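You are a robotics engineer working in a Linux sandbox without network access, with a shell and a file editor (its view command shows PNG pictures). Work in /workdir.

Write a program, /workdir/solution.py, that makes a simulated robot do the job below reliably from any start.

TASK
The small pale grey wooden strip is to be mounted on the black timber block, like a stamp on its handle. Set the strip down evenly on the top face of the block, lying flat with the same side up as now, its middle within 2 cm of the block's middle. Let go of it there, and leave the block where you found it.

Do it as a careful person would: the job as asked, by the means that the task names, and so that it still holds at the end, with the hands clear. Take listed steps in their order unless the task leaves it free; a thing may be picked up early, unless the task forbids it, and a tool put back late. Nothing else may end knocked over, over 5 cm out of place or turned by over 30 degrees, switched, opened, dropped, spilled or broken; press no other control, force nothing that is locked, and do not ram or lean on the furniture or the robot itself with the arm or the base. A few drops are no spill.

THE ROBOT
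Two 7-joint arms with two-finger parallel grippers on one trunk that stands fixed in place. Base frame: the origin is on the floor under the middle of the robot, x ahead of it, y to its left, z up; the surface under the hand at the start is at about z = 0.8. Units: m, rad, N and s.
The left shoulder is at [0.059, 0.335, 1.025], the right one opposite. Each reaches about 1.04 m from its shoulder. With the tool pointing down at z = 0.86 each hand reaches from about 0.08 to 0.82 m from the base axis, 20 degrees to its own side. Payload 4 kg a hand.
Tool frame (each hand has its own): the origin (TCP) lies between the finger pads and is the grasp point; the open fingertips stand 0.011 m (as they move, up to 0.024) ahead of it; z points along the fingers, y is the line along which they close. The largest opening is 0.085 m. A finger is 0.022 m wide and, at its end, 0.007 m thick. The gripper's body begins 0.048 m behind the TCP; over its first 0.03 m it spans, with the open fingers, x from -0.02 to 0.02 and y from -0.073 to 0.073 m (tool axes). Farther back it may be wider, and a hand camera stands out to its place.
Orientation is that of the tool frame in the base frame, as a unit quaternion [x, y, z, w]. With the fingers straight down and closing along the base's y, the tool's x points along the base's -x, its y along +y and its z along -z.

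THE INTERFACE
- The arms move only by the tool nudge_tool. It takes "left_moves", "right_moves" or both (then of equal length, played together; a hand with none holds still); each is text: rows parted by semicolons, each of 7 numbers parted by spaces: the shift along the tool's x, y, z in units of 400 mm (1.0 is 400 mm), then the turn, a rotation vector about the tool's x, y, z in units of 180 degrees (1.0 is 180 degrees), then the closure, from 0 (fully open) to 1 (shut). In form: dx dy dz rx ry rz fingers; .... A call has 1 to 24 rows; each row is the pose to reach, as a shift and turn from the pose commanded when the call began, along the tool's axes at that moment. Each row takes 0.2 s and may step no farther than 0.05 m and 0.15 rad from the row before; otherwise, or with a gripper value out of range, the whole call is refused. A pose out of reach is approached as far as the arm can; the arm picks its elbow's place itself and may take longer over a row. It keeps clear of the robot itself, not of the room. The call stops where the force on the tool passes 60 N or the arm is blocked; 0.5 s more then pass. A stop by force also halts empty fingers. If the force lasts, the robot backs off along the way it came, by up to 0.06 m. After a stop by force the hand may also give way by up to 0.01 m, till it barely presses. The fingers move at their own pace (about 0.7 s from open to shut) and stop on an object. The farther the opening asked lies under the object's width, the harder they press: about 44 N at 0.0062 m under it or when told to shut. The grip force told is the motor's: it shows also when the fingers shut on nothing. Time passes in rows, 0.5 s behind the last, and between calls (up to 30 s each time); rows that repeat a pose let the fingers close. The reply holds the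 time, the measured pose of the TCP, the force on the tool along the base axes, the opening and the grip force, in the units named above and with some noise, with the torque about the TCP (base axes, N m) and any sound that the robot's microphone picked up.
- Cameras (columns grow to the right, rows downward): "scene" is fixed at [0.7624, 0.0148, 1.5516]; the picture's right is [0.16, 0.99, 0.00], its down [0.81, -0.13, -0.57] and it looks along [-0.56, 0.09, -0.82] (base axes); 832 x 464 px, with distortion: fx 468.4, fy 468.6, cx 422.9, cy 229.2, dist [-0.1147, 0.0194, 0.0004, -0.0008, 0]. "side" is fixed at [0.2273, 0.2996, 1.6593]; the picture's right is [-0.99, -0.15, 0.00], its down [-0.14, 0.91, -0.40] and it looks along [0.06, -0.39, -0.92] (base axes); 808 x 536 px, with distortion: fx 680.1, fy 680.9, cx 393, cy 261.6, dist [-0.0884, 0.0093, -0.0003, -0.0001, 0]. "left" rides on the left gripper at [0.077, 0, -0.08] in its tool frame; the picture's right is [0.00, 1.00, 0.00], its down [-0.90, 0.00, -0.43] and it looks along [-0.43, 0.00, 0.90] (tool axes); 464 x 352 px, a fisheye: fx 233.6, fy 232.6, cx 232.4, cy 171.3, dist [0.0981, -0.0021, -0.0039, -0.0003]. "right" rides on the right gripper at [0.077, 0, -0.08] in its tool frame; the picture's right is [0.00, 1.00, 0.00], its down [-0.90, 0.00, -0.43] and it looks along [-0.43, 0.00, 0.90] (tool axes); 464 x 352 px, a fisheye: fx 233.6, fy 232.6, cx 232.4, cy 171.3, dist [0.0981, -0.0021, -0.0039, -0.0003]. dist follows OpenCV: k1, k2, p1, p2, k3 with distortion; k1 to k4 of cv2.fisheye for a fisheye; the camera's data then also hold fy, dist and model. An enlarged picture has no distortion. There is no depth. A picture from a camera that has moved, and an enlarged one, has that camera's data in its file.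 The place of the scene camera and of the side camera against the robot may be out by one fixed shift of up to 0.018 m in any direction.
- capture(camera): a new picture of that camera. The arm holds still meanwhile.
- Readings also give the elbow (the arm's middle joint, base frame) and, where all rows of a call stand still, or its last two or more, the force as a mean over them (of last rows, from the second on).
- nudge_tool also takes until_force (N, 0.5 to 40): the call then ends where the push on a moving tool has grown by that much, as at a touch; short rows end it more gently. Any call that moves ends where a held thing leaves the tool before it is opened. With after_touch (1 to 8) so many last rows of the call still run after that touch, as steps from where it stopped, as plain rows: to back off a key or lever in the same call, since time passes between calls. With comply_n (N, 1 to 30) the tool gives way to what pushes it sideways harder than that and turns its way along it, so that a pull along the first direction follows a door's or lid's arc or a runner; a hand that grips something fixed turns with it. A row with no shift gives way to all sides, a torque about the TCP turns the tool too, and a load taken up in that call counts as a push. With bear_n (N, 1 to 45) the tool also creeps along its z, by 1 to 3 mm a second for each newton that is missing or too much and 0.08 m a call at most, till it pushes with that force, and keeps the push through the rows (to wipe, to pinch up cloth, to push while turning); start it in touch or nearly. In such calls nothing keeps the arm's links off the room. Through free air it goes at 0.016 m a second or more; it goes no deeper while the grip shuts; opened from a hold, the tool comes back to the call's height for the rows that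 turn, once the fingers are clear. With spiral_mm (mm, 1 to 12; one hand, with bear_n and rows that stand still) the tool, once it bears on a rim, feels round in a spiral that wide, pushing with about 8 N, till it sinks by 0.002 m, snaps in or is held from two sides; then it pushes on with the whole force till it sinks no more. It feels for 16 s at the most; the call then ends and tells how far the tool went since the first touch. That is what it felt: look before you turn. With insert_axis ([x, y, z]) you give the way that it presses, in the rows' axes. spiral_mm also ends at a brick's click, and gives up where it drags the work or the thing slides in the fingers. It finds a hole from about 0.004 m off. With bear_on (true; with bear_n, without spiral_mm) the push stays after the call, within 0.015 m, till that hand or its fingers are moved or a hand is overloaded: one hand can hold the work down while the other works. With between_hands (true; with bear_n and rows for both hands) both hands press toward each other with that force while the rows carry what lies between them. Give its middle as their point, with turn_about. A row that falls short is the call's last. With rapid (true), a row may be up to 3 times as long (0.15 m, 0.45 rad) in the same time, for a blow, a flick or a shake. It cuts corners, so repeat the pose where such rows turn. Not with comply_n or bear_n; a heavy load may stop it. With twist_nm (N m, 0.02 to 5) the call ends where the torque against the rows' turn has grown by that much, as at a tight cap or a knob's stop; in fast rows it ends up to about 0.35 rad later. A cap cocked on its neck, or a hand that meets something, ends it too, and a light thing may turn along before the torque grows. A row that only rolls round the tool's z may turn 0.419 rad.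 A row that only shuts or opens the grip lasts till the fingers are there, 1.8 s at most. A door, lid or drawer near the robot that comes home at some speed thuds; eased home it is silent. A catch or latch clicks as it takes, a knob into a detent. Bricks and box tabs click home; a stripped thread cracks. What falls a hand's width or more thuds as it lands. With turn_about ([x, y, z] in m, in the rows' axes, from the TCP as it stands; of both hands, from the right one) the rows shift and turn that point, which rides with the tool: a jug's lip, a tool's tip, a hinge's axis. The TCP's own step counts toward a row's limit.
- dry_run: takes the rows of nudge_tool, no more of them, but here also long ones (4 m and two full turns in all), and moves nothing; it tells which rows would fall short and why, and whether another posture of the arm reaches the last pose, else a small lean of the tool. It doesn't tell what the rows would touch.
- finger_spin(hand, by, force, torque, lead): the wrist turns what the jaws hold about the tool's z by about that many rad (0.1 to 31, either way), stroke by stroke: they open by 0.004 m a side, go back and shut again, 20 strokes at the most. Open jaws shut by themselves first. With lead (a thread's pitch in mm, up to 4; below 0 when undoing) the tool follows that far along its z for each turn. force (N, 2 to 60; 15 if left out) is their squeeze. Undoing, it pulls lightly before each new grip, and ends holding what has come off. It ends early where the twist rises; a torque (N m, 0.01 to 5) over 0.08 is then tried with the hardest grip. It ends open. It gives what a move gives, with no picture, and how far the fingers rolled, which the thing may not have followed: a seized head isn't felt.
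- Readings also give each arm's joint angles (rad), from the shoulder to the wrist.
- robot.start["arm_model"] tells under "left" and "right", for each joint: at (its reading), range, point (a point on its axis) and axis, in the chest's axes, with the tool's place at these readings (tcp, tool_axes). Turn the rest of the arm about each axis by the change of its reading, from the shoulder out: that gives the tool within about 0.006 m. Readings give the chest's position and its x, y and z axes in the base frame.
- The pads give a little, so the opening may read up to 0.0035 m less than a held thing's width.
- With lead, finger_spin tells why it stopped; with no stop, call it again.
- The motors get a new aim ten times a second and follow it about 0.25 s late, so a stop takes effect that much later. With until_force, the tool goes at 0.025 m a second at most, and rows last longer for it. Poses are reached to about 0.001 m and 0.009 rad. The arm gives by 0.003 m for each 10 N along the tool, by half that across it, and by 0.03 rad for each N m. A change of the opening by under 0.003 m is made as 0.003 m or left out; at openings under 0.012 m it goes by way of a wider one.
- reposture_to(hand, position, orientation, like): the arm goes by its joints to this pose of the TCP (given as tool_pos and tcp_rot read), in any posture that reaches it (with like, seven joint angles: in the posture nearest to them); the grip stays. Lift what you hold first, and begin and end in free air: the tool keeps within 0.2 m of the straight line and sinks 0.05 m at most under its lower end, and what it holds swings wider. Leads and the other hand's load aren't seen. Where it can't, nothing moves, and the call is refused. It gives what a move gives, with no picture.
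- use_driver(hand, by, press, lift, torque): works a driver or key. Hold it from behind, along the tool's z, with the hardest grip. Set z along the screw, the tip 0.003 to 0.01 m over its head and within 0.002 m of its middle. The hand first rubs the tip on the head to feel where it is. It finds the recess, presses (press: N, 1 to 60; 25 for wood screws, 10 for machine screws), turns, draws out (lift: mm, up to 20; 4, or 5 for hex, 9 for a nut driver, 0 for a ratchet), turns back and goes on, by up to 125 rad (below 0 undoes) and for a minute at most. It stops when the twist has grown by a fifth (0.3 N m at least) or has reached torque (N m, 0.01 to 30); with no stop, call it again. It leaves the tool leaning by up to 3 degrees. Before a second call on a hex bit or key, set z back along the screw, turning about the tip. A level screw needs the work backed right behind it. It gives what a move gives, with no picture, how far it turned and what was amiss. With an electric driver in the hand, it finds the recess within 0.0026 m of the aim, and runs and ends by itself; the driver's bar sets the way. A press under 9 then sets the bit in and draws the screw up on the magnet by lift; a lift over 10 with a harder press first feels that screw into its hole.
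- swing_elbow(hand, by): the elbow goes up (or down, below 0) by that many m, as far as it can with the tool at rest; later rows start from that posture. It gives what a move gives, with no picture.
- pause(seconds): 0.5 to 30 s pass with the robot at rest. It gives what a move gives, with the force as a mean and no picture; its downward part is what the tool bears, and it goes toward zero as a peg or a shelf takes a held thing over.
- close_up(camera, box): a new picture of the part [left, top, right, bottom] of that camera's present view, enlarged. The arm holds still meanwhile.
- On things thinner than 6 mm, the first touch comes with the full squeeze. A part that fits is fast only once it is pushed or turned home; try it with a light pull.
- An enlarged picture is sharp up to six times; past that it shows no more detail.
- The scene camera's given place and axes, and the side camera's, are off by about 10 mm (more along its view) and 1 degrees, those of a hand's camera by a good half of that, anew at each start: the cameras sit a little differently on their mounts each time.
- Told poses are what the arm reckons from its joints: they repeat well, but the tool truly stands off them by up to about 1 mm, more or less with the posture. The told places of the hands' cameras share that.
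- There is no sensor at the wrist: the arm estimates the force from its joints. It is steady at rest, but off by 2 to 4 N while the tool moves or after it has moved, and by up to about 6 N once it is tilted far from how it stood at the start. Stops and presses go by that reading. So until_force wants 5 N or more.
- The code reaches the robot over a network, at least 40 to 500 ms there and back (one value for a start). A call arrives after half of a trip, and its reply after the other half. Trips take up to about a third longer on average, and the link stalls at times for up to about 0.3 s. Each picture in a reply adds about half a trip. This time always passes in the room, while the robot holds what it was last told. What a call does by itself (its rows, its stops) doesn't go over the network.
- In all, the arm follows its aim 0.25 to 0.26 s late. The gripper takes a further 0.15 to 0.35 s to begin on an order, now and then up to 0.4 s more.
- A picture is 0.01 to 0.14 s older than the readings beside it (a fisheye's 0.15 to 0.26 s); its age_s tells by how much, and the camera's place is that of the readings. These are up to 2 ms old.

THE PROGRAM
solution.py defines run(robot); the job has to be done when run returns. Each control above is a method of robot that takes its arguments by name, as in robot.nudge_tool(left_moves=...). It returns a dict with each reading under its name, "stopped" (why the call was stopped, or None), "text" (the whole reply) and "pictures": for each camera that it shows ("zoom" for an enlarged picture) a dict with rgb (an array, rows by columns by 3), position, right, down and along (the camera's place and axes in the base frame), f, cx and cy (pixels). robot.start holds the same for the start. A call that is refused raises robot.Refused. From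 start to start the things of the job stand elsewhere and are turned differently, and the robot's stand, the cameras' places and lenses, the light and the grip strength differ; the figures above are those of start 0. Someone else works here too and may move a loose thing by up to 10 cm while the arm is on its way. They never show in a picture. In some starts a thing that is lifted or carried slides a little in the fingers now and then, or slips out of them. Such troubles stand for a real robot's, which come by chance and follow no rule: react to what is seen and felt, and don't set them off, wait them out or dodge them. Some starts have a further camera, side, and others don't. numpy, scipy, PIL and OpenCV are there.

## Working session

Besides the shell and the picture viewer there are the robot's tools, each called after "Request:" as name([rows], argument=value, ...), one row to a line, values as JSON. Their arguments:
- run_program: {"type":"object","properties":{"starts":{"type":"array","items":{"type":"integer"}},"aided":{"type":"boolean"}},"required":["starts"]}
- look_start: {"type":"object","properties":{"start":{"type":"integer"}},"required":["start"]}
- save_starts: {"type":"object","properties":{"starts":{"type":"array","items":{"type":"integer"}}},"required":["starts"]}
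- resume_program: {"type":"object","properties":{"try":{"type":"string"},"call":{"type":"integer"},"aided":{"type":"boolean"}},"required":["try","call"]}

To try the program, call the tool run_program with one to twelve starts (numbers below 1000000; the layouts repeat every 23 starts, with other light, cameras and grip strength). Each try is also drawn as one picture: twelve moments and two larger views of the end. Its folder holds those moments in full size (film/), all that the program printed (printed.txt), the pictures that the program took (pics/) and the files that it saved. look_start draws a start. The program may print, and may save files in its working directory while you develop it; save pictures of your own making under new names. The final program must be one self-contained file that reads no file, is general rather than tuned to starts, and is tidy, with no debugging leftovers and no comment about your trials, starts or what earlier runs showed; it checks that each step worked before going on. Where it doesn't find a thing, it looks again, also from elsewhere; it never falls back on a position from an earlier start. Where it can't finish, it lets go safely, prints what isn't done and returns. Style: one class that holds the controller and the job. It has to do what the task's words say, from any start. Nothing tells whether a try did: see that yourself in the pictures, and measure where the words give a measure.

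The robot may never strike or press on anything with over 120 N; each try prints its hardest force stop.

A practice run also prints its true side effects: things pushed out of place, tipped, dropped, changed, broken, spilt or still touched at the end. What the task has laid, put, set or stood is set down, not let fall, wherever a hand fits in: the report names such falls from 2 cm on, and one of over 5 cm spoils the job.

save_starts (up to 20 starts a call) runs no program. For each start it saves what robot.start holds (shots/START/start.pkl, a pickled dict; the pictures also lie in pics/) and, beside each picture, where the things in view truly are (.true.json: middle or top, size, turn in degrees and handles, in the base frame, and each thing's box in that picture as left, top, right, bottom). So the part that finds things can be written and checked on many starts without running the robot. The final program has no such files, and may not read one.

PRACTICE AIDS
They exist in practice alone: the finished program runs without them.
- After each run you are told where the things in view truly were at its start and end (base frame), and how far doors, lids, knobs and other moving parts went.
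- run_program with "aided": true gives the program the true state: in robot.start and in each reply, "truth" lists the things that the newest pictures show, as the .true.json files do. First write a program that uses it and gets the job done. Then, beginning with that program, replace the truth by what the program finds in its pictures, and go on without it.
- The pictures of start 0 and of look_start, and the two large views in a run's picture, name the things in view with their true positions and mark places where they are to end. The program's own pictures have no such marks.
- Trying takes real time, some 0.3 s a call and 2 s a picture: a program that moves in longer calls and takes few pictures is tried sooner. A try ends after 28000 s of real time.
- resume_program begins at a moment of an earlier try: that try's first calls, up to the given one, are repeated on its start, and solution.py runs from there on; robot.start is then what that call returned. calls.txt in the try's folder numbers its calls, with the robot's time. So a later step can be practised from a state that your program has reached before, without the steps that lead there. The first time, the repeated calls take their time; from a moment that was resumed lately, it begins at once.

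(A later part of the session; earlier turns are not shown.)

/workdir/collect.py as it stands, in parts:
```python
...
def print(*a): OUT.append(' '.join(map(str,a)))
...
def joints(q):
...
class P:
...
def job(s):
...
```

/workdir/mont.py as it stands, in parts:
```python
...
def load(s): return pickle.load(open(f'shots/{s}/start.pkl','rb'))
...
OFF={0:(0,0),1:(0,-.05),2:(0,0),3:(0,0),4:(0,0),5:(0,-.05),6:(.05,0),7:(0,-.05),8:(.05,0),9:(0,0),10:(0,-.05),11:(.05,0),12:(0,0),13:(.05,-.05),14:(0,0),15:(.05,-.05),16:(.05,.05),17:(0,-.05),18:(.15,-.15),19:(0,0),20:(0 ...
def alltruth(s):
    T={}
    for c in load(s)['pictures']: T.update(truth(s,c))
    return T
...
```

Create /workdir/main.py:
```python
"""Set the pale wooden strip flat on the middle of the black timber block.

The left arm does the job and sees with its own hand camera; the right arm is put out of the way.
A hand pose is [x, y, z, heading, pitch]: the heading is the bearing of the camera's side of the
hand, and the pitch leans the wrist back from it. A place on the bench is [x, y, yaw].
"""
import itertools

import cv2
import numpy as np
from scipy.optimize import least_squares, minimize
from scipy.spatial.transform import Rotation

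BENCH = 0.8
# "sure" is the least match between outline and picture at which a thing counts as found.
STRIP = dict(name="strip", length=0.097, width=0.016, height=0.016, corner=0.008, sure=0.75)
BLOCK = dict(name="block", length=0.128, width=0.036, height=0.036, corner=0.001, sure=0.55)
BLOCK_TOP = BENCH + BLOCK["height"]
WORK_AREA = (0.46, 0.01), (0.29, 0.41)  # middle and half size

SHOULDER = np.array([0.059, 0.335, 1.025])
UPPER_ARM, FOREARM, WRIST_TO_TCP = 0.421, 0.314, 0.31
FULL_OPENING, FINGER_TIP, FINGER_HALF_WIDTH = 0.085, 0.0235, 0.011
CAMERA_IN_TOOL = np.array([0.077, 0.0, -0.08])
# Spheres (x, y, z in the tool frame, radius) that enclose fingers, wrist and camera.
HAND = np.array([
    (0, 0.016, 0.01, 0.014), (0, -0.016, 0.01, 0.014), (0, 0.03, -0.028, 0.018),
    (0, -0.03, -0.028, 0.018), (0, 0.05, -0.07, 0.018), (0, -0.05, -0.07, 0.018),
    (0, 0, -0.11, 0.04), (0, 0, -0.18, 0.04), (0, 0, -0.25, 0.05), (0, 0, -0.31, 0.08),
    (0.085, 0, -0.095, 0.025), (0.06, 0.03, -0.15, 0.022), (0.06, -0.03, -0.15, 0.022),
    (-0.045, 0, -0.085, 0.028)])

UP = np.array([0.0, 0.0, 1.0, 0.0, 0.0])
PITCHES = np.radians(np.arange(-10, 41, 5))
OPENING = 0.034
HOLD_DEPTH = 0.018  # of the held strip's middle under the TCP
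# Three overviews from high above the open part of the bench; the second one faces the frame.
OVERVIEWS = np.array([[0.40, 0.12, 1.06, -2.80, 0.0],
                      [0.50, 0.06, 1.08, -1.57, 0.61],
                      [0.42, 0.10, 1.06, -0.26, 0.26]])


class StripMounter:
    """Controller and job. A step that can't be done raises RuntimeError."""

    def __init__(self, robot):
        self.robot = robot
        self.reply = robot.start
        self.opening = {"left": FULL_OPENING, "right": FULL_OPENING}
        self.pose = {}
        for hand in self.opening:
            self.read_pose(hand, -np.pi * np.sign(robot.start[hand + "_joint angles"][6]))
        self.mount = np.zeros(6)  # shift and turn of the camera against its told pose
        self.frame = None  # foot of the tall frame; it fills all greater x and smaller y
        self.obstacles = None  # points beside the block at the height of the mounted strip
        self.overviews = []
        self.grasp = None  # the pose in which the strip now held was taken

    # ------------------------------------------------------------------ geometry

    @staticmethod
    def ramp(value, zero, one):
        return np.clip((value - zero) / (one - zero), 0, 1)

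    @staticmethod
    def blur(image, sigma):
        return cv2.GaussianBlur(image, (0, 0), sigma)

    @staticmethod
    def axes(pose):
        """Tool axes, as columns, of one or many hand poses."""
        ch, sh = np.cos(pose[..., 3]), np.sin(pose[..., 3])
        cp, sp = np.cos(pose[..., 4]), np.sin(pose[..., 4])
        columns = (ch * cp, sh * cp, sp), (sh, -ch, 0 * ch), (ch * sp, sh * sp, -cp)
        return np.stack([np.stack(column, -1) for column in columns], -1)

    @staticmethod
    def plane(middle, half, spacing, z):
        """A level grid of points."""
        counts = np.round(np.broadcast_to(half, 2) / spacing)
        x, y = np.meshgrid(*[m + spacing * np.arange(-n, n + 1) for m, n in zip(middle, counts)],
                           indexing="ij")
        return np.stack([x, y, np.full_like(x, z)], -1)

    @staticmethod
    def local(place, points):
        """How far points lie along and across a place."""
        c, s = np.cos(place[2]), np.sin(place[2])
        dx, dy = points[..., 0] - place[0], points[..., 1] - place[1]
        return c * dx + s * dy, c * dy - s * dx

    def outside(self, thing, place, points):
        """Signed distance of points from a thing's outline, seen from above."""
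        along, across = self.local(place, points)
        a = abs(along) - thing["length"] / 2 + thing["corner"]
        b = abs(across) - thing["width"] / 2 + thing["corner"]
        return (np.hypot(np.maximum(a, 0), np.maximum(b, 0)) + np.minimum(np.maximum(a, b), 0)
                - thing["corner"])

    def clearance(self, pose):
        """Distance of hand and wrist from the frame."""
        spheres = pose[..., None, :3] + np.einsum("...ij,kj->...ki", self.axes(pose), HAND[:, :3])
        dx, dy = self.frame[0] - spheres[..., 0], spheres[..., 1] - self.frame[1]
        distance = np.where((dx > 0) & (dy > 0), np.hypot(dx, dy), np.maximum(dx, dy))
        return (distance - HAND[:, 3]).min(-1)

    def reachable(self, pose):
        """Whether the left arm, elbow up, takes a pose within the range of its joints."""
        x, y, z = np.moveaxis(self.axes(pose), -1, 0)
        wrist = pose[..., :3] - WRIST_TO_TCP * z - SHOULDER
        span = np.linalg.norm(wrist, axis=-1, keepdims=True)
        out = wrist / span
        up = np.array([0, 0, 1.0]) - out * out[..., 2:]
        up /= np.linalg.norm(up, axis=-1, keepdims=True)
        foot = (UPPER_ARM ** 2 - FOREARM ** 2 + span ** 2) / (2 * span)
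        elbow = foot * out + np.sqrt(np.maximum(UPPER_ARM ** 2 - foot ** 2, 0)) * up
        forearm = (wrist - elbow) / FOREARM
        bend = np.arccos(np.clip((forearm * z).sum(-1), -1, 1))
        roll = np.arctan2(-(forearm * y).sum(-1), (forearm * x).sum(-1))
        rough_roll = np.arctan2(wrist[..., 1], wrist[..., 0]) - pose[..., 3]
        roll += 2 * np.pi * np.round((rough_roll - roll) / (2 * np.pi))
        span = span[..., 0]
        return (span > 0.26) & (span < 0.712) & (bend > 0.3) & (bend < 1.9) & (abs(roll) < 3.0)

    # ------------------------------------------------------------------ moving

    def tool(self, hand="left"):
        return (np.array(self.reply[hand + "_tool_pos"]),
                Rotation.from_quat(self.reply[hand + "_tcp_rot"]).as_matrix())

    def read_pose(self, hand, near_heading):
        position, axes = self.tool(hand)
        heading = np.arctan2(axes[0, 1], -axes[1, 1])
        heading += 2 * np.pi * np.round((near_heading - heading) / (2 * np.pi))
        self.pose[hand] = np.r_[position, heading, np.arctan2(axes[2, 0], -axes[2, 2])]

    @staticmethod
    def line(corners, step):
        """Poses along straight lines, one for each row of a move."""
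        poses = []
        for a, b in zip(corners, corners[1:]):
            count = max(np.linalg.norm((b - a)[:3]) / step, np.linalg.norm((b - a)[3:]) / 0.12, 1)
            poses.extend(np.linspace(a, b, int(np.ceil(count)) + 1)[1:])
        return np.array(poses)

    def move(self, *corners, hand="left", step=0.03, settle=2, **guard):
        """Go through poses in straight lines; tell whether the move was stopped."""
        poses = list(self.line([self.pose[hand], *corners], step))
        poses += poses[-1:] * settle
        closure = 1 - self.opening[hand] / FULL_OPENING
        while poses:
            part, poses = poses[:18], poses[18:]
            position, axes = self.tool(hand)
            rows = [np.r_[(pose[:3] - position) @ axes / 0.4,
                          Rotation.from_matrix(axes.T @ self.axes(pose)).as_rotvec() / np.pi]
                    for pose in part]
            first = max(np.linalg.norm(rows[0][:3]) * 0.4 / 0.045,
                        np.linalg.norm(rows[0][3:]) * np.pi / 0.14)
            rows[:0] = [rows[0] * k / np.ceil(first) for k in range(1, int(np.ceil(first)))]
            text = "; ".join(" ".join(f"{v:.5f}" for v in (*row, closure)) for row in rows)
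            self.reply = self.robot.nudge_tool(**{hand + "_moves": text}, **guard)
            self.read_pose(hand, part[-1][3])
            if self.reply["stopped"]:
                return True
        return False

    def arrived(self, goal):
        miss = self.pose["left"] - goal
        return np.linalg.norm(miss[:3]) < 0.006 and np.linalg.norm(miss[3:]) < 0.06

    def route(self, start, goal):
        """Corners of a way that stays in reach and turns the hand well away from the frame."""
        def inward(pose, distance):
            direction = SHOULDER[:2] - pose[:2]
            return pose + np.r_[direction / np.linalg.norm(direction) * distance, 0, 0, 0]

        wanted = min(0.04, self.clearance(start), self.clearance(goal)) - 0.003
        ways = []
        for first, last in itertools.product((0, 0.05, 0.1, 0.2, -0.08), repeat=2):
            corners = [inward(start, first), inward(goal, last), goal]
            poses = self.line([start, *corners], 0.02)
            lack = max(wanted - self.clearance(poses).min(), 0)
            cost = abs(first) + abs(last) + 200 * lack + 0.2 * (~self.reachable(poses)).sum()
            ways.append((cost, lack, corners))
        _, lack, corners = min(ways, key=lambda way: way[0])
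        if lack > 0.008:
            raise RuntimeError("there is no way past the frame")
        return corners

    def travel(self, goal):
        for _ in range(2):
            if self.move(*self.route(self.pose["left"], goal), step=0.025):
                raise RuntimeError("the arm was stopped on its way")
            if self.arrived(goal):
                return
        raise RuntimeError("the arm fell short of its goal")

    def rise(self, height=0.05):
        self.move(self.pose["left"] + height * UP, step=0.015)

    def set_opening(self, opening):
        self.opening["left"] = opening
        self.move(self.pose["left"], settle=0)

    def holding(self):
        return self.opening["left"] == 0 and abs(self.reply["left_finger_gap"] - 0.015) < 0.005

    def park_right_arm(self):
        """Draw the right hand back past the frame first, then out to the side."""
        _, y, _, heading, _ = self.pose["right"]
        unwind = 0.9 if heading < 0 else 0.0
        if self.move(np.array([0.24, y, 1.08, heading, 0]),
                     np.array([0.22, min(y, -0.4), 1.08, heading - unwind, 0]), hand="right"):
            raise RuntimeError("the right arm could not be put aside")

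    # ------------------------------------------------------------------ the hand camera

    def capture(self):
        """A picture with its masks and its tone (brightness and blueness against the bench)."""
        view = dict(self.robot.capture(camera="left")["pictures"]["left"])
        view["axes"] = np.stack([view["right"], view["down"], view["along"]], 1)
        view["free"], view["unladen"] = self.masks(view)
        rgb = view["rgb"].astype(np.float32) + 2
        soft = self.blur(rgb, 1.5)
        light, blue = np.log(rgb.mean(2) + 6), np.log(soft[..., 2] / soft[..., 0])

        points = self.plane(*WORK_AREA, 0.004, BENCH)
        tone, seen = self.rectify(view, np.dstack([light, blue]), points)
        if self.frame is not None:
            seen &= points[..., 1] > self.frame[1]
        tone = tone[seen] if seen.any() else tone.reshape(-1, 2)
        level = np.percentile(tone[:, 0], 40)
        light -= level
        blue -= np.median(tone[abs(tone[:, 0] - level) < 0.25, 1])
        free = view["free"].astype(np.float32)
        shade = self.blur(np.clip(light, -0.9, 0.1) * free, 18) / (self.blur(free, 18) + 1e-3)
        view["tone"] = np.dstack([light, blue, light - np.minimum(shade, 0)])
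        return view

    def masks(self, view):
        """The pixels that the gripper leaves free, and those that a held strip leaves free too."""
        tcp, axes = self.tool()
        g = self.reply["left_finger_gap"] / 2
        tip = 0.024 - 0.013 * (2 * g / FULL_OPENING) ** 2
        pad = [(0.011, y, z) for y in (g, g + 0.008) for z in (tip, -0.02)]
        inner_link = [(0.02, g - 0.004, -0.012), (0.02, g + 0.014, -0.012),
                      (0.02, 0.002, -0.07), (0.02, 0.024, -0.07)]
        outer_link = [(0.014, g + 0.004, -0.012), (0.014, g + 0.03, -0.016),
                      (0.014, 0.072, -0.06), (0.014, 0.072, -0.085), (0.014, 0, -0.085)]
        body = [(0.04, y, z) for y in (0, 0.04) for z in (-0.054, -0.09)]
        mask = np.ones(view["rgb"].shape[:2], np.uint8)

        def cover(corners):
            pixels = np.round(self.project(view, tcp + np.array(corners) @ axes.T))
            cv2.fillConvexPoly(mask, cv2.convexHull(pixels.astype(np.int32)), 0)
            return cv2.erode(mask, np.ones((7, 7), np.uint8))

        for part, side in itertools.product((pad, inner_link, outer_link, body), (-1, 1)):
            free = cover([(sign * x, side * y, z) for x, y, z in part for sign in (-1, 1)])
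        if not self.holding():
            return free, free
        level = Rotation.from_euler("y", self.grasp[4])
        box = np.array(list(itertools.product((-0.5, 0.5), repeat=3)))
        box = box * [STRIP["length"], STRIP["width"], STRIP["height"]]
        return free, cover(level.apply(box) + [0, 0, HOLD_DEPTH])

    def camera(self, view, mount=None):
        mount = self.mount if mount is None else mount
        return (view["position"] + view["axes"] @ mount[:3],
                view["axes"] @ Rotation.from_rotvec(mount[3:]).as_matrix())

    def project(self, view, points):
        """Pixels of points in the fisheye picture."""
        position, axes = self.camera(view)
        rays = (points - position) @ axes
        radius = np.hypot(rays[..., 0], rays[..., 1]) + 1e-9
        angle = np.minimum(np.arctan2(radius, rays[..., 2]), 1.5)
        scale = angle * np.polyval([*view["dist"][3::-1], 1], angle ** 2) / radius
        pixels = rays[..., :2] * scale[..., None] * [view["f"], view["fy"]]
        return (pixels + [view["cx"], view["cy"]]).astype(np.float32)

    def rectify(self, view, image, points, mask="free", slant=2.0):
        """An image's values at a grid of points, and which of the points are well seen."""
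        pixels = self.project(view, points)
        values = cv2.remap(image, pixels, None, cv2.INTER_LINEAR, borderMode=cv2.BORDER_REPLICATE)
        rays = self.camera(view)[0] - points
        steep = np.hypot(rays[..., 0], rays[..., 1]) < slant * rays[..., 2]
        return values, steep & (cv2.remap(view[mask], pixels, None, cv2.INTER_NEAREST) > 0)

    def match_bench(self, views, search):
        """For pairs of views, the rays (in camera axes) to the same patches of the bench."""
        spacing, half = 0.0015, 14
        points = self.plane(*WORK_AREA, spacing, BENCH)
        maps = []
        for view in views:
            tone, seen = self.rectify(view, view["tone"], points, slant=1.25)
            grain = self.blur(tone[..., 0], 1.2) - self.blur(tone[..., 0], 5)
            whole = cv2.erode(seen.astype(np.uint8), np.ones((2 * half + 1,) * 2, np.uint8))
            maps.append((view, grain, whole))

        def vertex(left, middle, right):
            return (left - right) / (2 * (left - 2 * middle + right) - 1e-9)

        def rays(view, targets):
            position, axes = self.camera(view)
            return view, (np.array(targets) - position) @ axes

        edge = half + search
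        spots = list(itertools.product(*[range(edge, n - edge, 18) for n in points.shape[:2]]))
        matches = []
        for (view_a, a, whole_a), (view_b, b, whole_b) in itertools.combinations(maps, 2):
            in_a, in_b = [], []
            for i, j in spots:
                patch = a[i - half:i + half + 1, j - half:j + half + 1]
                if not (whole_a[i, j] and whole_b[i, j]) or patch.std() > 0.12:
                    continue
                score = cv2.matchTemplate(b[i - edge:i + edge + 1, j - edge:j + edge + 1], patch,
                                          cv2.TM_CCOEFF_NORMED)
                m, n = np.unravel_index(score.argmax(), score.shape)
                if score[m, n] > 0.55 and min(m, n) > 0 and max(m, n) < 2 * search:
                    shift = [m - search + vertex(*score[m - 1:m + 2, n]),
                             n - search + vertex(*score[m, n - 1:n + 2]), 0]
                    in_a.append(points[i, j])
                    in_b.append(points[i, j] + spacing * np.array(shift))
            if in_a:
                matches.append((rays(view_a, in_a), rays(view_b, in_b)))
        return matches

    def calibrate(self, views):
        """Find the camera mount at which the bench's grain agrees between the views."""
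        def landing(view, rays, mount):
            position, axes = self.camera(view, mount)
            rays = rays @ axes.T
            return position[:2] + rays[:, :2] * (BENCH - position[2]) / rays[:, 2:]

        def misses(mount, matches):
            prior = mount * np.repeat([0.06, 0.025], 3)
            return np.concatenate([(landing(*a, mount) - landing(*b, mount)).ravel()
                                   for a, b in matches] + [prior])

        for search in (24, 5):
            matches = self.match_bench(views, search)
            for tolerance in (0.004, 0.0007):
                self.mount = least_squares(misses, self.mount, args=(matches,), loss="cauchy",
                                           f_scale=tolerance, x_scale=0.01).x
        return (abs(misses(self.mount, matches)) < 0.001).sum() > 120

    def find_frame(self, view):
        """The corner where the bench's edge meets the frame's post, dark against the room."""
        corners = self.plane((0.5, -0.25), (0.2, 0.17), 0.003, BENCH)
        light = self.blur(view["tone"][..., 0], 0.7)

        def contrast(along, brighter):
            steps = []
            for distance in np.linspace(0.01, 0.12, 12):
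                edge = corners + distance * np.array(along)
                steps.append(self.rectify(view, light, edge + brighter)[0]
                             - self.rectify(view, light, edge - brighter)[0])
            return np.minimum(steps, 0.7).mean(0)

        bench_edge = contrast((-1, 0, 0), (0, -0.004, 0))
        post = contrast((0, 0, 1), (-0.004, 0, 0))
        best = np.unravel_index((bench_edge + post).argmax(), post.shape)
        return corners[best][:2] - 0.004 if min(bench_edge[best], post[best]) > 0.15 else None

    # ------------------------------------------------------------------ finding strip and block

    def evidence(self, view, points, thing):
        """How much each point looks like the thing, and how much that counts.

        The strip is paler than its surroundings. The block is about as dark as the brownish
        bench, but bluer; whatever is bright may lie over it.
        """
        tone, seen = self.rectify(view, view["tone"], points,
                                  "free" if thing is STRIP else "unladen")
        light, blue, pale = np.moveaxis(tone, -1, 0)
        if thing is STRIP:
            return self.ramp(pale, 0.3, 0.7) * self.ramp(abs(blue - 0.03), 0.3, 0.15), 1.0 * seen
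        return (self.ramp(blue, 0.02, 0.08) * self.ramp(blue, 0.35, 0.25),
                seen * self.ramp(light, 0.7, 0.45))

    def candidates(self, views, thing, base, area, count):
        """The places in an area where a thing that stands at height base may be."""
        spacing = 0.002
        points = self.plane(*area, spacing, base + thing["height"])
        likes, weights = np.swapaxes([self.evidence(v, points, thing) for v in views], 0, 1)
        seen = np.minimum(weights.sum(0), 1).astype(np.float32)
        like = ((likes * weights).sum(0) / np.maximum(weights.sum(0), 1)).astype(np.float32)

        def mean(image, zone):
            return cv2.filter2D(image, -1, np.float32(zone / zone.sum()),
                                borderType=cv2.BORDER_CONSTANT)

        stencil = self.plane((0, 0), thing["length"] / 2 + 0.025, spacing, 0)
        yaws, scores = np.radians(np.arange(0, 180, 5)), []
        for yaw in yaws:
            distance = self.outside(thing, (0, 0, yaw), stencil)
            face, ring = distance < -0.001, (distance > 0.004) & (distance < 0.018)
            scores.append(mean(like, face) / np.maximum(mean(seen, face), 0.8)
                          - mean(like - 0.3 * seen, ring))
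        best, yaw = np.max(scores, 0), yaws[np.argmax(scores, 0)]
        best[points[..., 1] < self.frame[1] + 0.008] = -1
        places = []
        for _ in range(count):
            peak = np.unravel_index(best.argmax(), best.shape)
            places.append(np.r_[points[peak][:2], yaw[peak]])
            best[np.linalg.norm(points - points[peak], axis=-1) < 0.04] = -1
        return places

    def fit(self, views, thing, base, place, freedom=np.diag([0.004, 0.004, 0.06])):
        """Fit a thing's silhouette near a place.

        Gives the place, the base, "face" (how much of the top face looks like the thing) and
        "match" (that, less how much does so just beyond its ends and sides).
        """
        top = base + thing["height"]
        points = self.plane(place[:2], thing["length"] / 2 + 0.04, 0.0015, top)
        near = self.outside(thing, place, points) < 0.035
        rays, like, weight = [], [], []
        for view in views:
            view_like, view_weight = self.evidence(view, points, thing)
            used = near & (view_weight > 0)
            eye = self.camera(view)[0]
            descent = (points[used] - eye) * thing["height"] / (eye[2] - top)
            rays.append(points[used] + np.linspace(0, 1, 5)[:, None, None] * descent)
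            like.append(view_like[used])
            weight.append(view_weight[used])
        rays, like, weight = np.concatenate(rays, 1), np.concatenate(like), np.concatenate(weight)

        def cost(change):
            # A side face may look like either the thing or the bench.
            cover = self.ramp(self.outside(thing, place + change @ freedom, rays), 0.0015, -0.0015)
            return weight @ (cover[0] * (1 - like) - cover.max(0) * like)

        size = len(freedom)
        options = dict(initial_simplex=np.eye(size + 1, size, -1), xatol=0.04, fatol=np.inf)
        place = place + minimize(cost, np.zeros(size), method="Nelder-Mead",
                                 options=options).x @ freedom

        def share(zone, unseen):
            return ((weight * zone) @ like + 10 * unseen) / (weight @ zone + 10)

        distance = self.outside(thing, place, rays)
        along, across = self.local(place, rays[0])
        ring = (distance.min(0) > 0.002) & (distance.min(0) < 0.012)
        ends = abs(across) < thing["width"] / 2
        zones = ends & (along > 0), ends & (along < 0), ~ends & (across > 0), ~ends & (across < 0)
        face = share(distance[0] < -0.001, 0)
        match = face - np.mean([share(ring & zone, 0.4) for zone in zones])
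        return dict(place=place, base=base, face=face, match=match)

    def viewpoint(self, target, distance, turn):
        """A free hand pose from which the camera looks as straight down on a target as it can."""
        bearing = np.arctan2(target[1] - SHOULDER[1], target[0] - SHOULDER[0])
        heading, pitch, look = [a.ravel() for a in np.meshgrid(
            bearing + np.radians(np.arange(-150, 151, 15)), np.radians(np.arange(0, 56, 5)),
            np.radians([0, 5, 10, 15]))]
        poses = np.c_[np.zeros((len(look), 3)), heading, pitch]
        axes = self.axes(poses)
        ray = axes[:, :, 2] * np.cos(look)[:, None] - axes[:, :, 0] * np.sin(look)[:, None]
        poses[:, :3] = target - distance * ray - axes @ CAMERA_IN_TOOL
        poses[:, 2] = np.maximum(poses[:, 2], BENCH + 0.14)
        cost = (np.linalg.norm(ray - [0, 0, -1], axis=1) + 0.4 * abs(heading - bearing - turn)
                + 0.2 * pitch + 0.5 * abs(look - 0.17))
        cost[(self.clearance(poses) < 0.04) | ~self.reachable(poses)] = np.inf
        return poses[cost.argmin()] if np.isfinite(cost.min()) else None

    def look(self, xy, z, distance, turns=(0.0,)):
        """Pictures of a spot, one for each turn of the hand that can be reached."""
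        views = []
        for turn in turns:
            pose = self.viewpoint(np.r_[xy[:2], z], distance, turn)
            if pose is not None:
                self.travel(pose)
                views.append(self.capture())
        return views

    def best_fit(self, views, thing, xy):
        """The best fit around a spot; the strip may lie on the bench or on the block."""
        area = xy[:2], thing["length"] / 2 + 0.06
        fits = [self.fit(views, thing, base, *self.candidates(views, thing, base, area, 1))
                for base in ((BENCH, BLOCK_TOP) if thing is STRIP else (BENCH,))]
        return max(fits, key=lambda fit: fit["match"])

    def searches(self, near):
        """Sets of pictures to search in; each is taken only once the ones before have failed."""
        if near is None:
            yield self.overviews
        else:
            yield self.look(near, BENCH, 0.35)
            yield self.look(near, BENCH, 0.35, (-1.2, 1.2))
        for turn in (-0.5, 0.8):
            spots = itertools.product((0.32, 0.55), (0.28, 0.08, self.frame[1] + 0.12))
            yield [view for spot in spots for view in self.look(spot, BENCH, 0.35, (turn,))]

    def locate(self, thing, near=None):
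        """Search for a thing, and confirm and measure it from close by."""
        for views in filter(None, self.searches(near)):
            guesses = [self.fit(views, thing, BENCH, place)
                       for place in self.candidates(views, thing, BENCH, WORK_AREA, 5)]
            for guess in sorted(guesses, key=lambda fit: -fit["match"])[:2]:
                if guess["match"] < thing["sure"] - 0.15:
                    break
                close = self.look(guess["place"], BENCH + thing["height"], 0.22,
                                  (0.0,) if thing is STRIP else (0.6, -0.6))
                found = self.best_fit(close, thing, guess["place"]) if close else None
                if found and found["match"] > thing["sure"]:
                    if thing is BLOCK and self.obstacles is None:
                        self.obstacles = self.bright_things(close, found["place"])
                    return found
        raise RuntimeError(f"the {thing['name']} was not found")

    def bright_things(self, views, place):
        """Points of hoses and the like that the mounted strip should keep away from."""
        points = self.plane(place[:2], 0.12, 0.002, BLOCK_TOP + 0.02)
        bright = np.ones(points.shape[:2], np.uint8)
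        for view in views:
            tone, seen = self.rectify(view, view["tone"], points)
            bright &= seen & (tone[..., 0] > 0.45)
        return points[cv2.morphologyEx(bright, cv2.MORPH_OPEN, np.ones((4, 4), np.uint8)) > 0]

    def still_there(self, view, thing, found):
        """Whether the part of a thing that shows beside the fingers is where it was found."""
        now = self.fit([view], thing, found["base"], found["place"])
        change = now["place"] - found["place"]
        return now["face"] > 0.55 and np.hypot(*change[:2]) < 0.006 and abs(change[2]) < 0.12

    # ------------------------------------------------------------------ planning

    def holds(self, place, base, turns, shifts=(0.0,), obstacles=()):
        """For each pitch, the best pose that holds the strip on a place, and the pose's cost.

        A turn sets the hand askew to the place; a shift moves it along its heading.
        """
        turn, shift, half_turns = [a.ravel() for a in np.meshgrid(turns, shifts, (-2, -1, 0, 1))]
        heading = place[2] % np.pi + turn + np.pi * half_turns
        forward = np.c_[np.cos(heading), np.sin(heading)]
        middle = place[:2] + shift[:, None] * forward
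        cost = abs(turn) + 15 * abs(shift) + 0.02 * abs(heading + 0.8)
        if len(obstacles):
            room = np.array([self.outside(STRIP, (*xy, yaw), obstacles).min()
                             for xy, yaw in zip(middle, heading)])
            cost += 80 * np.clip(0.007 - room, 0, 0.01)
        best = []
        for pitch in PITCHES:
            z = base + 0.0035 + FINGER_TIP * np.cos(pitch) + FINGER_HALF_WIDTH * abs(np.sin(pitch))
            poses = np.c_[middle - forward * HOLD_DEPTH * np.sin(pitch), np.full_like(heading, z),
                          heading, np.full_like(heading, pitch)]
            room = self.clearance(poses)
            total = cost + 100 * np.maximum(0.02 - room, 0)
            total[(room < 0.008) | ~self.reachable(poses) | ~self.reachable(poses + 0.07 * UP)] = np.inf
            best.append((poses[total.argmin()], total.min()))
        return np.array([pose for pose, _ in best]), np.array([cost for _, cost in best])

    def releases(self, block):
        """Lengthwise on the block where the frame leaves room for that, else more askew."""
        return self.holds(block["place"], BLOCK_TOP, np.radians(np.arange(-90, 90, 3)),
                          np.arange(-2, 3) * 0.004, self.obstacles)

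    def plan_grasp(self, strip, block):
        """The pitch is the same for taking and for setting down, so the strip lands level."""
        poses, cost = self.holds(strip["place"], strip["base"], (0.0,))
        cost += self.releases(block)[1] + np.maximum(0.4 * PITCHES, -2 * PITCHES)
        if not np.isfinite(cost.min()):
            raise RuntimeError("the hand does not fit in at the strip or at the block")
        return poses[cost.argmin()]

    # ------------------------------------------------------------------ the job

    def survey(self):
        """Take the overviews, calibrate the camera on them and find the frame."""
        self.opening["left"] = OPENING
        for offset in (0.0, 0.06, -0.06):
            order = (0, 1, 2) if self.pose["left"][3] < OVERVIEWS[1, 3] else (2, 1, 0)
            views = {}
            for index in order:
                if self.move(OVERVIEWS[index] + [offset, 0, 0, 0, 0]):
                    raise RuntimeError("the arm was stopped on its way")
                views[index] = self.capture()
            self.overviews += views.values()
            if self.calibrate(self.overviews):
                self.frame = self.find_frame(views[1])
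                if self.frame is not None:
                    return
        raise RuntimeError("the bench and its frame could not be made out")

    def pick_up(self, strip, block, opening):
        """Take the strip by its sides and lift it; tell whether it is held."""
        grasp = self.plan_grasp(strip, block)
        self.opening["left"] = opening
        self.travel(grasp + 0.07 * UP)
        if not self.still_there(self.capture(), STRIP, strip):
            return False
        self.move(grasp, step=0.006, until_force=8)
        if self.arrived(grasp) and self.still_there(self.capture(), STRIP, strip):
            self.grasp = self.pose["left"]
            self.set_opening(0.0)
            if not self.holding():
                self.set_opening(opening)
        self.rise(0.045)
        return self.holding()

    def slide_in_hand(self, view):
        """How far the held strip's middle lies ahead of where it should be."""
        pose = self.pose["left"]
        middle = pose[:3] + HOLD_DEPTH * self.axes(pose)[:, 2]
        place = np.r_[middle[:2], pose[3]]
        forward = np.array([[np.cos(pose[3]), np.sin(pose[3]), 0]])
        now = self.fit([view], STRIP, middle[2] - STRIP["height"] / 2, place, 0.004 * forward)
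        return forward[0] * (forward[0] @ (now["place"] - place)) * (now["face"] > 0.55)

    def touch_down(self, pose):
        """Lower the strip by feel; tell whether it met its support at the right height."""
        touched = self.move(pose + 0.012 * UP, step=0.006, until_force=8)
        for _ in range(2):
            touched = self.move(pose - 0.007 * UP, step=0.0015, settle=0, until_force=5)
            if self.pose["left"][2] < pose[2] + 0.0025:
                break
        return touched and self.holding() and self.pose["left"][2] < pose[2] + 0.013

    def let_go(self):
        self.set_opening(OPENING)
        self.rise()

    def set_down(self, block, doubted):
        """Carry the strip to the block and leave it there; tell whether that was done.

        Where the hand hides too much of the block to vouch for it, the strip is left only once
        a second look from above has found the block in the same place (doubted).
        """
        poses, costs = self.releases(block)
        index = abs(PITCHES - self.grasp[4]).argmin()
        if not np.isfinite(costs[index]):
            self.put_back()
            return False
        release = poses[index]
        self.travel(release + 0.025 * UP)
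        if not self.holding():
            return False
        view = self.capture()
        if doubted or self.still_there(view, BLOCK, block):
            release[:2] -= np.clip(self.slide_in_hand(view)[:2], -0.015, 0.015)
            if self.touch_down(release):
                if doubted or self.still_there(self.capture(), BLOCK, block):
                    self.let_go()
                    return True
        self.rise()
        return False

    def put_back(self):
        """Lay the held strip down where it was taken."""
        self.travel(self.grasp + 0.06 * UP)
        self.touch_down(self.grasp)
        self.let_go()

    def inspect(self, block):
        """Look at the result; tell whether the strip lies well on the middle of the block."""
        views = self.look(block["place"], BLOCK_TOP, 0.22, (0.6, -0.6))
        if not views:
            return False
        strip = self.best_fit(views, STRIP, block["place"])
        now = self.fit(views, BLOCK, BENCH, block["place"])
        along, across = self.local(now["place"], strip["place"])
        return (strip["match"] > STRIP["sure"] and strip["base"] == BLOCK_TOP and now["face"] > 0.55
                and np.hypot(along, across) < 0.014 and abs(across) < 0.009)

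    def mount_strip(self):
        self.park_right_arm()
        self.survey()
        block = self.locate(BLOCK)
        near = None
        for attempt in range(8):
            self.opening["left"] = OPENING
            strip = self.locate(STRIP, near)
            near = strip["place"]
            if not self.pick_up(strip, block, OPENING if attempt % 3 < 2 else 0.026):
                continue
            doubted = False
            for _ in range(4):
                if self.set_down(block, doubted) or not self.holding():
                    break
                before, block = block, self.locate(BLOCK, block["place"])
                doubted = np.hypot(*(block["place"] - before["place"])[:2]) < 0.005
            if self.holding():
                raise RuntimeError("the strip found no rest on the block")
            self.opening["left"] = OPENING
            if self.inspect(block):
                return
            block = self.locate(BLOCK, block["place"])
            near = block["place"]
        raise RuntimeError("the strip did not come to lie on the middle of the block")

    def run(self):
        try:
            self.mount_strip()
            print("The strip lies on the middle of the block.")
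        except (RuntimeError, self.robot.Refused) as reason:
            print(f"Not done, the strip is not mounted: {reason}.")
            try:
                if self.holding():
                    self.put_back()
            except (RuntimeError, self.robot.Refused) as reason:
                print(f"The strip could not be laid back: {reason}.")


def run(robot):
    StripMounter(robot).run()
```

```text
New file created successfully at /workdir/main.py
```

```bash
cd /workdir && cat > off.py <<'E'
"""offline harness: feeds logged pictures to main.StripMounter"""
import glob,pickle,os,numpy as np,cv2,sys
import main as M
from main import STRIP,BLOCK,BENCH,BLOCK_TOP
from mont import OFF
np.set_printoptions(suppress=True,linewidth=220,precision=2)
class Fake:
    def capture(s,camera): return {'pictures':{'left':s.pic}}
NAME={'strip':'wooden packer','block':'timber offcut'}
def runs(pat):
    C=pickle.load(open('cal.pkl','rb'))
    for R in sorted(glob.glob('runs/'+pat)):
        if R not in C: continue
        L=pickle.load(open(R+'/log.pkl','rb')); r=Fake(); r.start=L[0]['last']; s=M.StripMounter(r); s.mount=C[R]
        s.frame=np.array([.433,-.203])+OFF[int(R.split('start')[1])%23]
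        def get(tag,k=-1,L=L,s=s,r=r):
            U=[i for i,l in enumerate(L) if l['tag']==tag]
            if not U: return None
            l=L[U[k]]; r.pic=l['pic']; s.reply=l['last']; s.read_pose('left',l['q'][3]); s.opening['left']=0. if tag[0] in 'GH' else .034; s.grasp=l['q']
            v=s.capture(); v['truth']={}
            for m in L[:U[k]][::1]+[l]: v['truth'].update({t['name']:t for t in m['truth']})
            for m in L[U[k]:]:
                for t in m['truth']: v['truth'].setdefault(t['name'],t)
            return v
        yield R[5:],s,get
def true(v,th):
    t=v['truth'][NAME[th['name']]]; return np.r_[t['centre'][:2],np.radians(t['yaw']-(78 if th is STRIP else 0))]
def err(p,t):
    d=p-t; c,s=np.cos(t[2]),np.sin(t[2]); return np.round([1e3*(c*d[0]+s*d[1]),1e3*(c*d[1]-s*d[0]),np.degrees((d[2]+np.pi/2)%np.pi-np.pi/2)]).astype(int)
E
cat > t7.py <<'E'
from off import *
for R,s,get in runs('00[5-7]*'):
    if R in('005_start1','005_start18','005_start20'): continue
    o=R[4:].ljust(8)
    for tag,th in (('S2',STRIP),('S3',STRIP),('H1',BLOCK),('H3',BLOCK)):
        v=get(tag)
        if v is None: continue
        t=true(v,th); f=s.fit([v],th,BENCH,t+[.001,-.001,.01]); o+=f" |{tag} {f['face']:.2f} {err(f['place'],t)}"
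        if tag=='H1': o+=f" slide {np.linalg.norm(s.slide_in_hand(v))*1e3:.1f}"
    v=get('R2'); f=s.best_fit([v],STRIP,true(v,BLOCK)); b=s.fit([v],BLOCK,BENCH,true(v,BLOCK)); other=s.fit([v],STRIP,BENCH,f['place'])
    o+=f" |R2 {f['base']:.3f} {f['match']:.2f} ({other['match']:.2f}) {err(f['place'],true(v,STRIP))} blk {b['face']:.2f} {b['match']:.2f} {err(b['place'],true(v,BLOCK))}"
    v=get('S1'); f=s.best_fit([v],STRIP,true(v,STRIP));other=s.fit([v],STRIP,BLOCK_TOP,f['place']); o+=f" |S1 {f['base']:.3f} {f['match']:.2f} ({other['match']:.2f})"
    print(o)
E
python t7.py
```

```text
start15  |S2 0.96 [0 0 0] |H1 0.89 [-3  0  0] slide 1.5 |R2 0.836 0.90 (0.67) [-1  0  0] blk 0.86 0.61 [-1  0  0] |S1 0.800 0.94 (0.74)
start1   |S2 0.98 [0 0 0] |S3 0.97 [ 0 -1  0] |H1 0.79 [ 0 -2  0] slide 2.2 |H3 0.86 [ 0 -3  0] |R2 0.836 0.95 (0.63) [ 1 -1  0] blk 0.80 0.74 [ 1 -2 -1] |S1 0.800 0.94 (0.76)
start11  |S2 0.97 [-2  0  0] |S3 0.80 [-2  0  0] |H1 0.82 [-5 -1 -1] slide 0.0 |H3 0.61 [-8 -1  0] |R2 0.836 0.95 (0.62) [-1 -1  0] blk 0.84 0.81 [-1  0  0] |S1 0.800 0.95 (0.74)
start13  |S2 0.97 [ 0 -1  0] |S3 0.76 [0 0 1] |H1 0.64 [ 2  0 -1] slide 0.1 |H3 0.82 [ 1 -2 -2] |R2 0.836 0.95 (0.64) [-1  1  1] blk 0.78 0.73 [-1  0  0] |S1 0.800 0.87 (0.73)
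start17  |S2 0.98 [-1 -1  0] |S3 0.75 [-1 -1  0] |H1 0.86 [0 0 0] slide 0.0 |H3 0.78 [ 0 -1 -1] |R2 0.836 0.95 (0.59) [ 2 -1  0] blk 0.87 0.85 [-1  0 -1] |S1 0.800 0.94 (0.75)
start18  |S2 0.98 [ 0 -2  0] |S3 0.96 [-1 -2  0] |H1 0.76 [3 6 4] slide 2.9 |H3 0.86 [2 3 1] |R2 0.836 0.96 (0.64) [ 2 -1  0] blk 0.86 0.84 [0 1 0] |S1 0.800 0.96 (0.76)
start20  |S2 0.96 [-1  0  0] |S3 0.67 [-1  0  0] |H1 0.75 [2 5 6] slide 0.9 |H3 0.82 [2 5 6] |R2 0.836 0.95 (0.64) [1 1 0] blk 0.79 0.73 [0 0 0] |S1 0.800 0.95 (0.72)
start5   |S2 0.98 [0 1 0] |S3 0.94 [0 1 0] |H1 0.87 [-1 -2  0] slide 0.0 |H3 0.78 [ 0 -2  0] |R2 0.836 0.95 (0.65) [0 1 0] blk 0.84 0.81 [ 0 -2  0] |S1 0.800 0.95 (0.74)
start16  |S2 0.92 [-1  0  0] |S3 0.68 [0 0 0] |H1 0.76 [4 0 1] slide 0.0 |H3 0.55 [ 6 -1  0] |R2 0.836 0.95 (0.60) [ 0 -1  0] blk 0.88 0.82 [0 1 0] |S1 0.800 0.95 (0.74)
start19  |S2 0.93 [ 0 -1  0] |S3 0.63 [-1 -2  0] |H1 0.88 [ 4 -1  0] slide 0.0 |H3 0.76 [ 7 -1 -1] |R2 0.836 0.95 (0.61) [1 1 0] blk 0.79 0.75 [ 0 -1  0] |S1 0.800 0.95 (0.72)
start21  |S2 0.97 [-1  0  0] |S3 0.79 [-1  0  0] |H1 0.96 [-3 -1  1] slide 1.0 |H3 0.82 [-3  1 -1] |R2 0.836 0.95 (0.58) [0 0 0] blk 0.85 0.81 [-1  0  0] |S1 0.800 0.95 (0.74)
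start25  |S2 0.98 [0 0 0] |S3 0.75 [0 0 0] |H1 0.88 [-2  1  0] slide 0.0 |H3 0.84 [-1  1 -1] |R2 0.836 0.95 (0.64) [0 1 0] blk 0.75 0.73 [0 2 0] |S1 0.800 0.95 (0.75)
start27  |S2 0.90 [1 0 0] |S3 0.65 [ 0 -1  0] |H1 0.85 [ 5 -1  0] slide 70.1 |H3 0.60 [8 0 4] |R2 0.836 0.95 (0.61) [-1  1  0] blk 0.81 0.78 [ 1 -1  0] |S1 0.800 0.95 (0.75)
start29  |S2 0.97 [ 0 -1  0] |S3 0.82 [-1 -1  0] |H1 0.94 [1 0 0] slide 0.0 |H3 0.96 [1 1 1] |R2 0.836 0.94 (0.60) [-1  1  1] blk 0.86 0.85 [0 0 0] |S1 0.800 0.95 (0.77)
start30  |S2 0.94 [ 0 -1  0] |S3 0.66 [ 0 -1  0] |H1 0.84 [-1  0 -1] slide 0.0 |H3 0.72 [-1  0  0] |R2 0.836 0.95 (0.62) [1 0 0] blk 0.85 0.79 [ 2  1 -1] |S1 0.800 0.96 (0.74)
start31  |S2 0.97 [ 1 -1  0] |S3 0.78 [ 1 -2  1] |H1 0.90 [-1 -1 -2] slide 1.5 |H3 0.90 [-1 -1 -1] |R2 0.836 0.95 (0.62) [ 0 -1  0] blk 0.87 0.80 [ 1 -1  1] |S1 0.800 0.93 (0.75)
start32  |S2 0.98 [-1  0  1] |S3 0.79 [0 0 0] |H1 0.84 [ 3 -1  0] slide 0.0 |H3 0.74 [ 2 -1  0] |R2 0.836 0.95 (0.63) [-2  0  0] blk 0.84 0.78 [ 1 -1  1] |S1 0.800 0.95 (0.74)
start33  |S2 0.98 [-1  0  0] |S3 0.89 [-2 -1  1] |H1 0.90 [-4  0  0] slide 0.0 |H3 0.72 [ 0 -3 -3] |R2 0.836 0.95 (0.61) [0 0 0] blk 0.88 0.76 [-1  0  0] |S1 0.800 0.95 (0.76)
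start35  |S2 0.98 [-2  1  0] |S3 0.80 [-1  0  0] |H1 0.79 [-4  0 -2] slide 2.1 |H3 0.84 [-7  0 -2] |R2 0.836 0.95 (0.64) [-2  1  0] blk 0.82 0.74 [-1  0 -1] |S1 0.800 0.93 (0.74)
start37  |S2 0.93 [1 0 0] |S3 0.66 [0 0 0] |H1 0.82 [ 1  2 -2] slide 0.0 |H3 0.70 [ 0  1 -2] |R2 0.836 0.95 (0.61) [1 1 0] blk 0.80 0.68 [3 1 0] |S1 0.800 0.94 (0.74)
```

```bash
cd /workdir && python - <<'E'
s=open('main.py').read()
old=s[s.index("    def slide_in_hand"):s.index("    def touch_down")]
s=s.replace(old,"")
old=s[s.index("        view = self.capture()\n        if doubted or"):s.index("        self.rise()\n        return False\n\n    def put_back")]
s=s.replace(old,"""        if self.touch_down(release) and (doubted or self.still_there(self.capture(), BLOCK, block)):
            self.let_go()
            return True
""")
s=s.replace("""        change = now["place"] - found["place"]
        return now["face"] > 0.55 and np.hypot(*change[:2]) < 0.006 and abs(change[2]) < 0.12
""","""        along, across = self.local(found["place"], now["place"])
        turn = now["place"][2] - found["place"][2]
        return (now["face"] > 0.45 and abs(along) < thing["length"] / 12
                and abs(across) < 0.007 and abs(turn) < 0.15)
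""")
s=s.replace("def fit(self, views, thing, base, place, freedom=np.diag([0.004, 0.004, 0.06])):","def fit(self, views, thing, base, place):")
s=s.replace("""        def cost(change):
            # A side face may look like either the thing or the bench.
            cover = self.ramp(self.outside(thing, place + change @ freedom, rays), 0.0015, -0.0015)
            return weight @ (cover[0] * (1 - like) - cover.max(0) * like)

        size = len(freedom)
        options = dict(initial_simplex=np.eye(size + 1, size, -1), xatol=0.04, fatol=np.inf)
        place = place + minimize(cost, np.zeros(size), method="Nelder-Mead",
                                 options=options).x @ freedom
""","""        def cost(trial):
            # A side face may look like either the thing or the bench.
            cover = self.ramp(self.outside(thing, trial, rays), 0.0015, -0.0015)
            return weight @ (cover[0] * (1 - like) - cover.max(0) * like)

        simplex = place + np.eye(4, 3, -1) * [0.004, 0.004, 0.06]
        place = minimize(cost, place, method="Nelder-Mead",
                         options=dict(initial_simplex=simplex, xatol=0.001, fatol=np.inf)).x
""")
open('main.py','w').write(s)
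E
cat > t8.py <<'E'
from off import *
import mont
rng=np.random.default_rng(0)
for lay in range(23):
    T=mont.alltruth(lay)
    if 'wooden packer' not in T or 'timber offcut' not in T: T={**mont.alltruth(lay+23 if lay<17 else lay),**T}
    if 'wooden packer' not in T or 'timber offcut' not in T: print(lay,'no truth'); continue
    r=Fake(); r.start=mont.load(lay); s=M.StripMounter(r); off=np.array(OFF[lay]); s.frame=np.array([.433,-.203])+off; s.obstacles=np.zeros((0,3))
    st=true({'truth':T},STRIP); b=true({'truth':T},BLOCK); blk=dict(place=b,base=BENCH)
    rel=s.releases(blk); s.releases=lambda b,rel=rel:rel
    bad=[]; unre=0; worst=1
    def chain(P):
        global unre,worst
        for a,c in zip(P,P[1:]):
            W=s.line([a]+s.route(a,c),.02); u=(~s.reachable(W)).sum(); unre+=u>0; worst=min(worst,s.clearance(W).min())
    n=0
    for k in range(25):
        a=rng.uniform(0,7); p=st+(k>0)*np.r_[rng.uniform(.07,.1)*np.array([np.cos(a),np.sin(a)]),rng.uniform(-.26,.26)]
        if k and (p[0]<.185+off[0]+.03 or p[1]<s.frame[1]+.025 or s.outside(BLOCK,b,p)<.03): continue
        n+=1
        try:
            g=s.plan_grasp(dict(place=p,base=BENCH),blk); q=rel[0][abs(M.PITCHES-g[4]).argmin()]
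            if k==0: info=f"{lay} pitch {np.degrees(g[4]):.0f} turn {np.degrees((q[3]-b[2]+np.pi/2)%np.pi-np.pi/2):.0f} room {s.clearance(q):.3f}"
            B=[s.viewpoint(np.r_[b[:2],.836],.22,t) for t in(.6,-.6)]; S=s.viewpoint(np.r_[p[:2],.816],.22,0); Wd=s.viewpoint(np.r_[st[:2],.8],.35,0)
            chain(([M.OVERVIEWS[0],B[0],M.OVERVIEWS[2]]+B if k==0 else [Wd])+[S,g+.07*M.UP]); chain([g+.045*M.UP,q+.025*M.UP])
            if k==0: chain([q+.05*M.UP]+B)
        except Exception as e: bad.append((np.round(p[:2]-s.frame,2).tolist(),np.round(p[:2],2).tolist(),str(e)[:12]))
    print(info,'n',n,'unreach',unre,'worst %.3f'%worst,bad[:4],len(bad))
E
python t8.py
```

```text
0 pitch 0 turn 0 room 0.067 n 23 unreach 0 worst 0.067 [] 0
1 pitch 35 turn 15 room 0.022 n 25 unreach 25 worst 0.021 [] 0
2 pitch 5 turn 0 room 0.028 n 23 unreach 0 worst 0.024 [] 0
3 pitch 0 turn 0 room 0.059 n 25 unreach 0 worst 0.059 [] 0
4 pitch 0 turn 0 room 0.045 n 19 unreach 0 worst 0.037 [] 0
5 pitch 0 turn 0 room 0.076 n 25 unreach 0 worst 0.076 [] 0
6 pitch 0 turn 0 room 0.075 n 25 unreach 0 worst 0.073 [] 0
7 pitch 0 turn 0 room 0.040 n 20 unreach 0 worst 0.040 [] 0
8 pitch 0 turn 0 room 0.118 n 23 unreach 0 worst 0.050 [] 0
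9 pitch 0 turn 0 room 0.071 n 20 unreach 0 worst 0.071 [] 0
10 pitch 0 turn 0 room 0.046 n 25 unreach 0 worst 0.046 [] 0
11 pitch 0 turn 0 room 0.070 n 18 unreach 0 worst 0.070 [] 0
12 pitch 0 turn 0 room 0.077 n 23 unreach 0 worst 0.076 [] 0
13 pitch 25 turn 0 room 0.024 n 18 unreach 0 worst 0.024 [] 0
14 pitch 5 turn -0 room 0.032 n 15 unreach 0 worst 0.032 [] 0
15 pitch 15 turn 0 room 0.028 n 25 unreach 0 worst 0.028 [] 0
16 pitch 0 turn 0 room 0.048 n 24 unreach 0 worst 0.047 [] 0
17 pitch 20 turn 0 room 0.024 n 17 unreach 0 worst 0.021 [] 0
18 pitch 40 turn -51 room 0.023 n 18 unreach 0 worst 0.023 [] 0
19 pitch 0 turn 0 room 0.052 n 20 unreach 0 worst 0.038 [] 0
20 pitch 30 turn -6 room 0.022 n 17 unreach 10 worst 0.020 [] 0
21 pitch 0 turn 0 room 0.217 n 17 unreach 0 worst 0.161 [] 0
22 pitch 0 turn 0 room 0.026 n 25 unreach 0 worst 0.025 [] 0
```

```bash
cd /workdir && cat > t9.py <<'E'
from off import *
import mont, collect
for lay in (1,20):
    T=mont.alltruth(lay); r=Fake(); r.start=mont.load(lay); s=M.StripMounter(r); off=np.array(OFF[lay]); s.frame=np.array([.433,-.203])+off; s.obstacles=np.zeros((0,3))
    st=true({'truth':T},STRIP); b=true({'truth':T},BLOCK); blk=dict(place=b,base=BENCH); rel=s.releases(blk)
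    g=s.plan_grasp(dict(place=st,base=BENCH),blk); q=rel[0][abs(M.PITCHES-g[4]).argmin()]
    S=s.viewpoint(np.r_[st[:2],.816],.22,0)
    for a,c in((S,g+.07*M.UP),(g+.045*M.UP,q+.025*M.UP)):
        C=s.route(a,c); W=s.line([a]+C,.02); print(lay,a,np.array(C)); print(np.array(collect.joints(W)).T[~s.reachable(W)][::3])
E
python t9.py
```

```text
1 [ 0.29 -0.05  0.94 -1.04  0.17] [[ 0.29 -0.05  0.94 -1.04  0.17]
 [ 0.31 -0.1   0.9   0.21  0.61]
 [ 0.31 -0.1   0.9   0.21  0.61]]
[]
1 [ 0.31 -0.1   0.87  0.21  0.61] [[ 0.35 -0.17  0.87  0.21  0.61]
 [ 0.57 -0.19  0.89 -1.99  0.61]
 [ 0.57 -0.19  0.89 -1.99  0.61]]
[[ 0.48  0.24 -1.01]
 [ 0.5   0.25  0.74]]
20 [ 0.2   0.29  0.95 -0.3   0.09] [[ 0.27  0.27  0.95 -0.3   0.09]
 [ 0.27  0.27  0.9  -2.93  0.52]
 [ 0.27  0.27  0.9  -2.93  0.52]]
[]
20 [ 0.27  0.27  0.87 -2.93  0.52] [[ 0.35  0.25  0.87 -2.93  0.52]
 [ 0.46 -0.19  0.89 -0.33  0.52]
 [ 0.46 -0.19  0.89 -0.33  0.52]]
[[ 0.41  0.28  1.2 ]
 [ 0.45  0.23 -0.33]]
```

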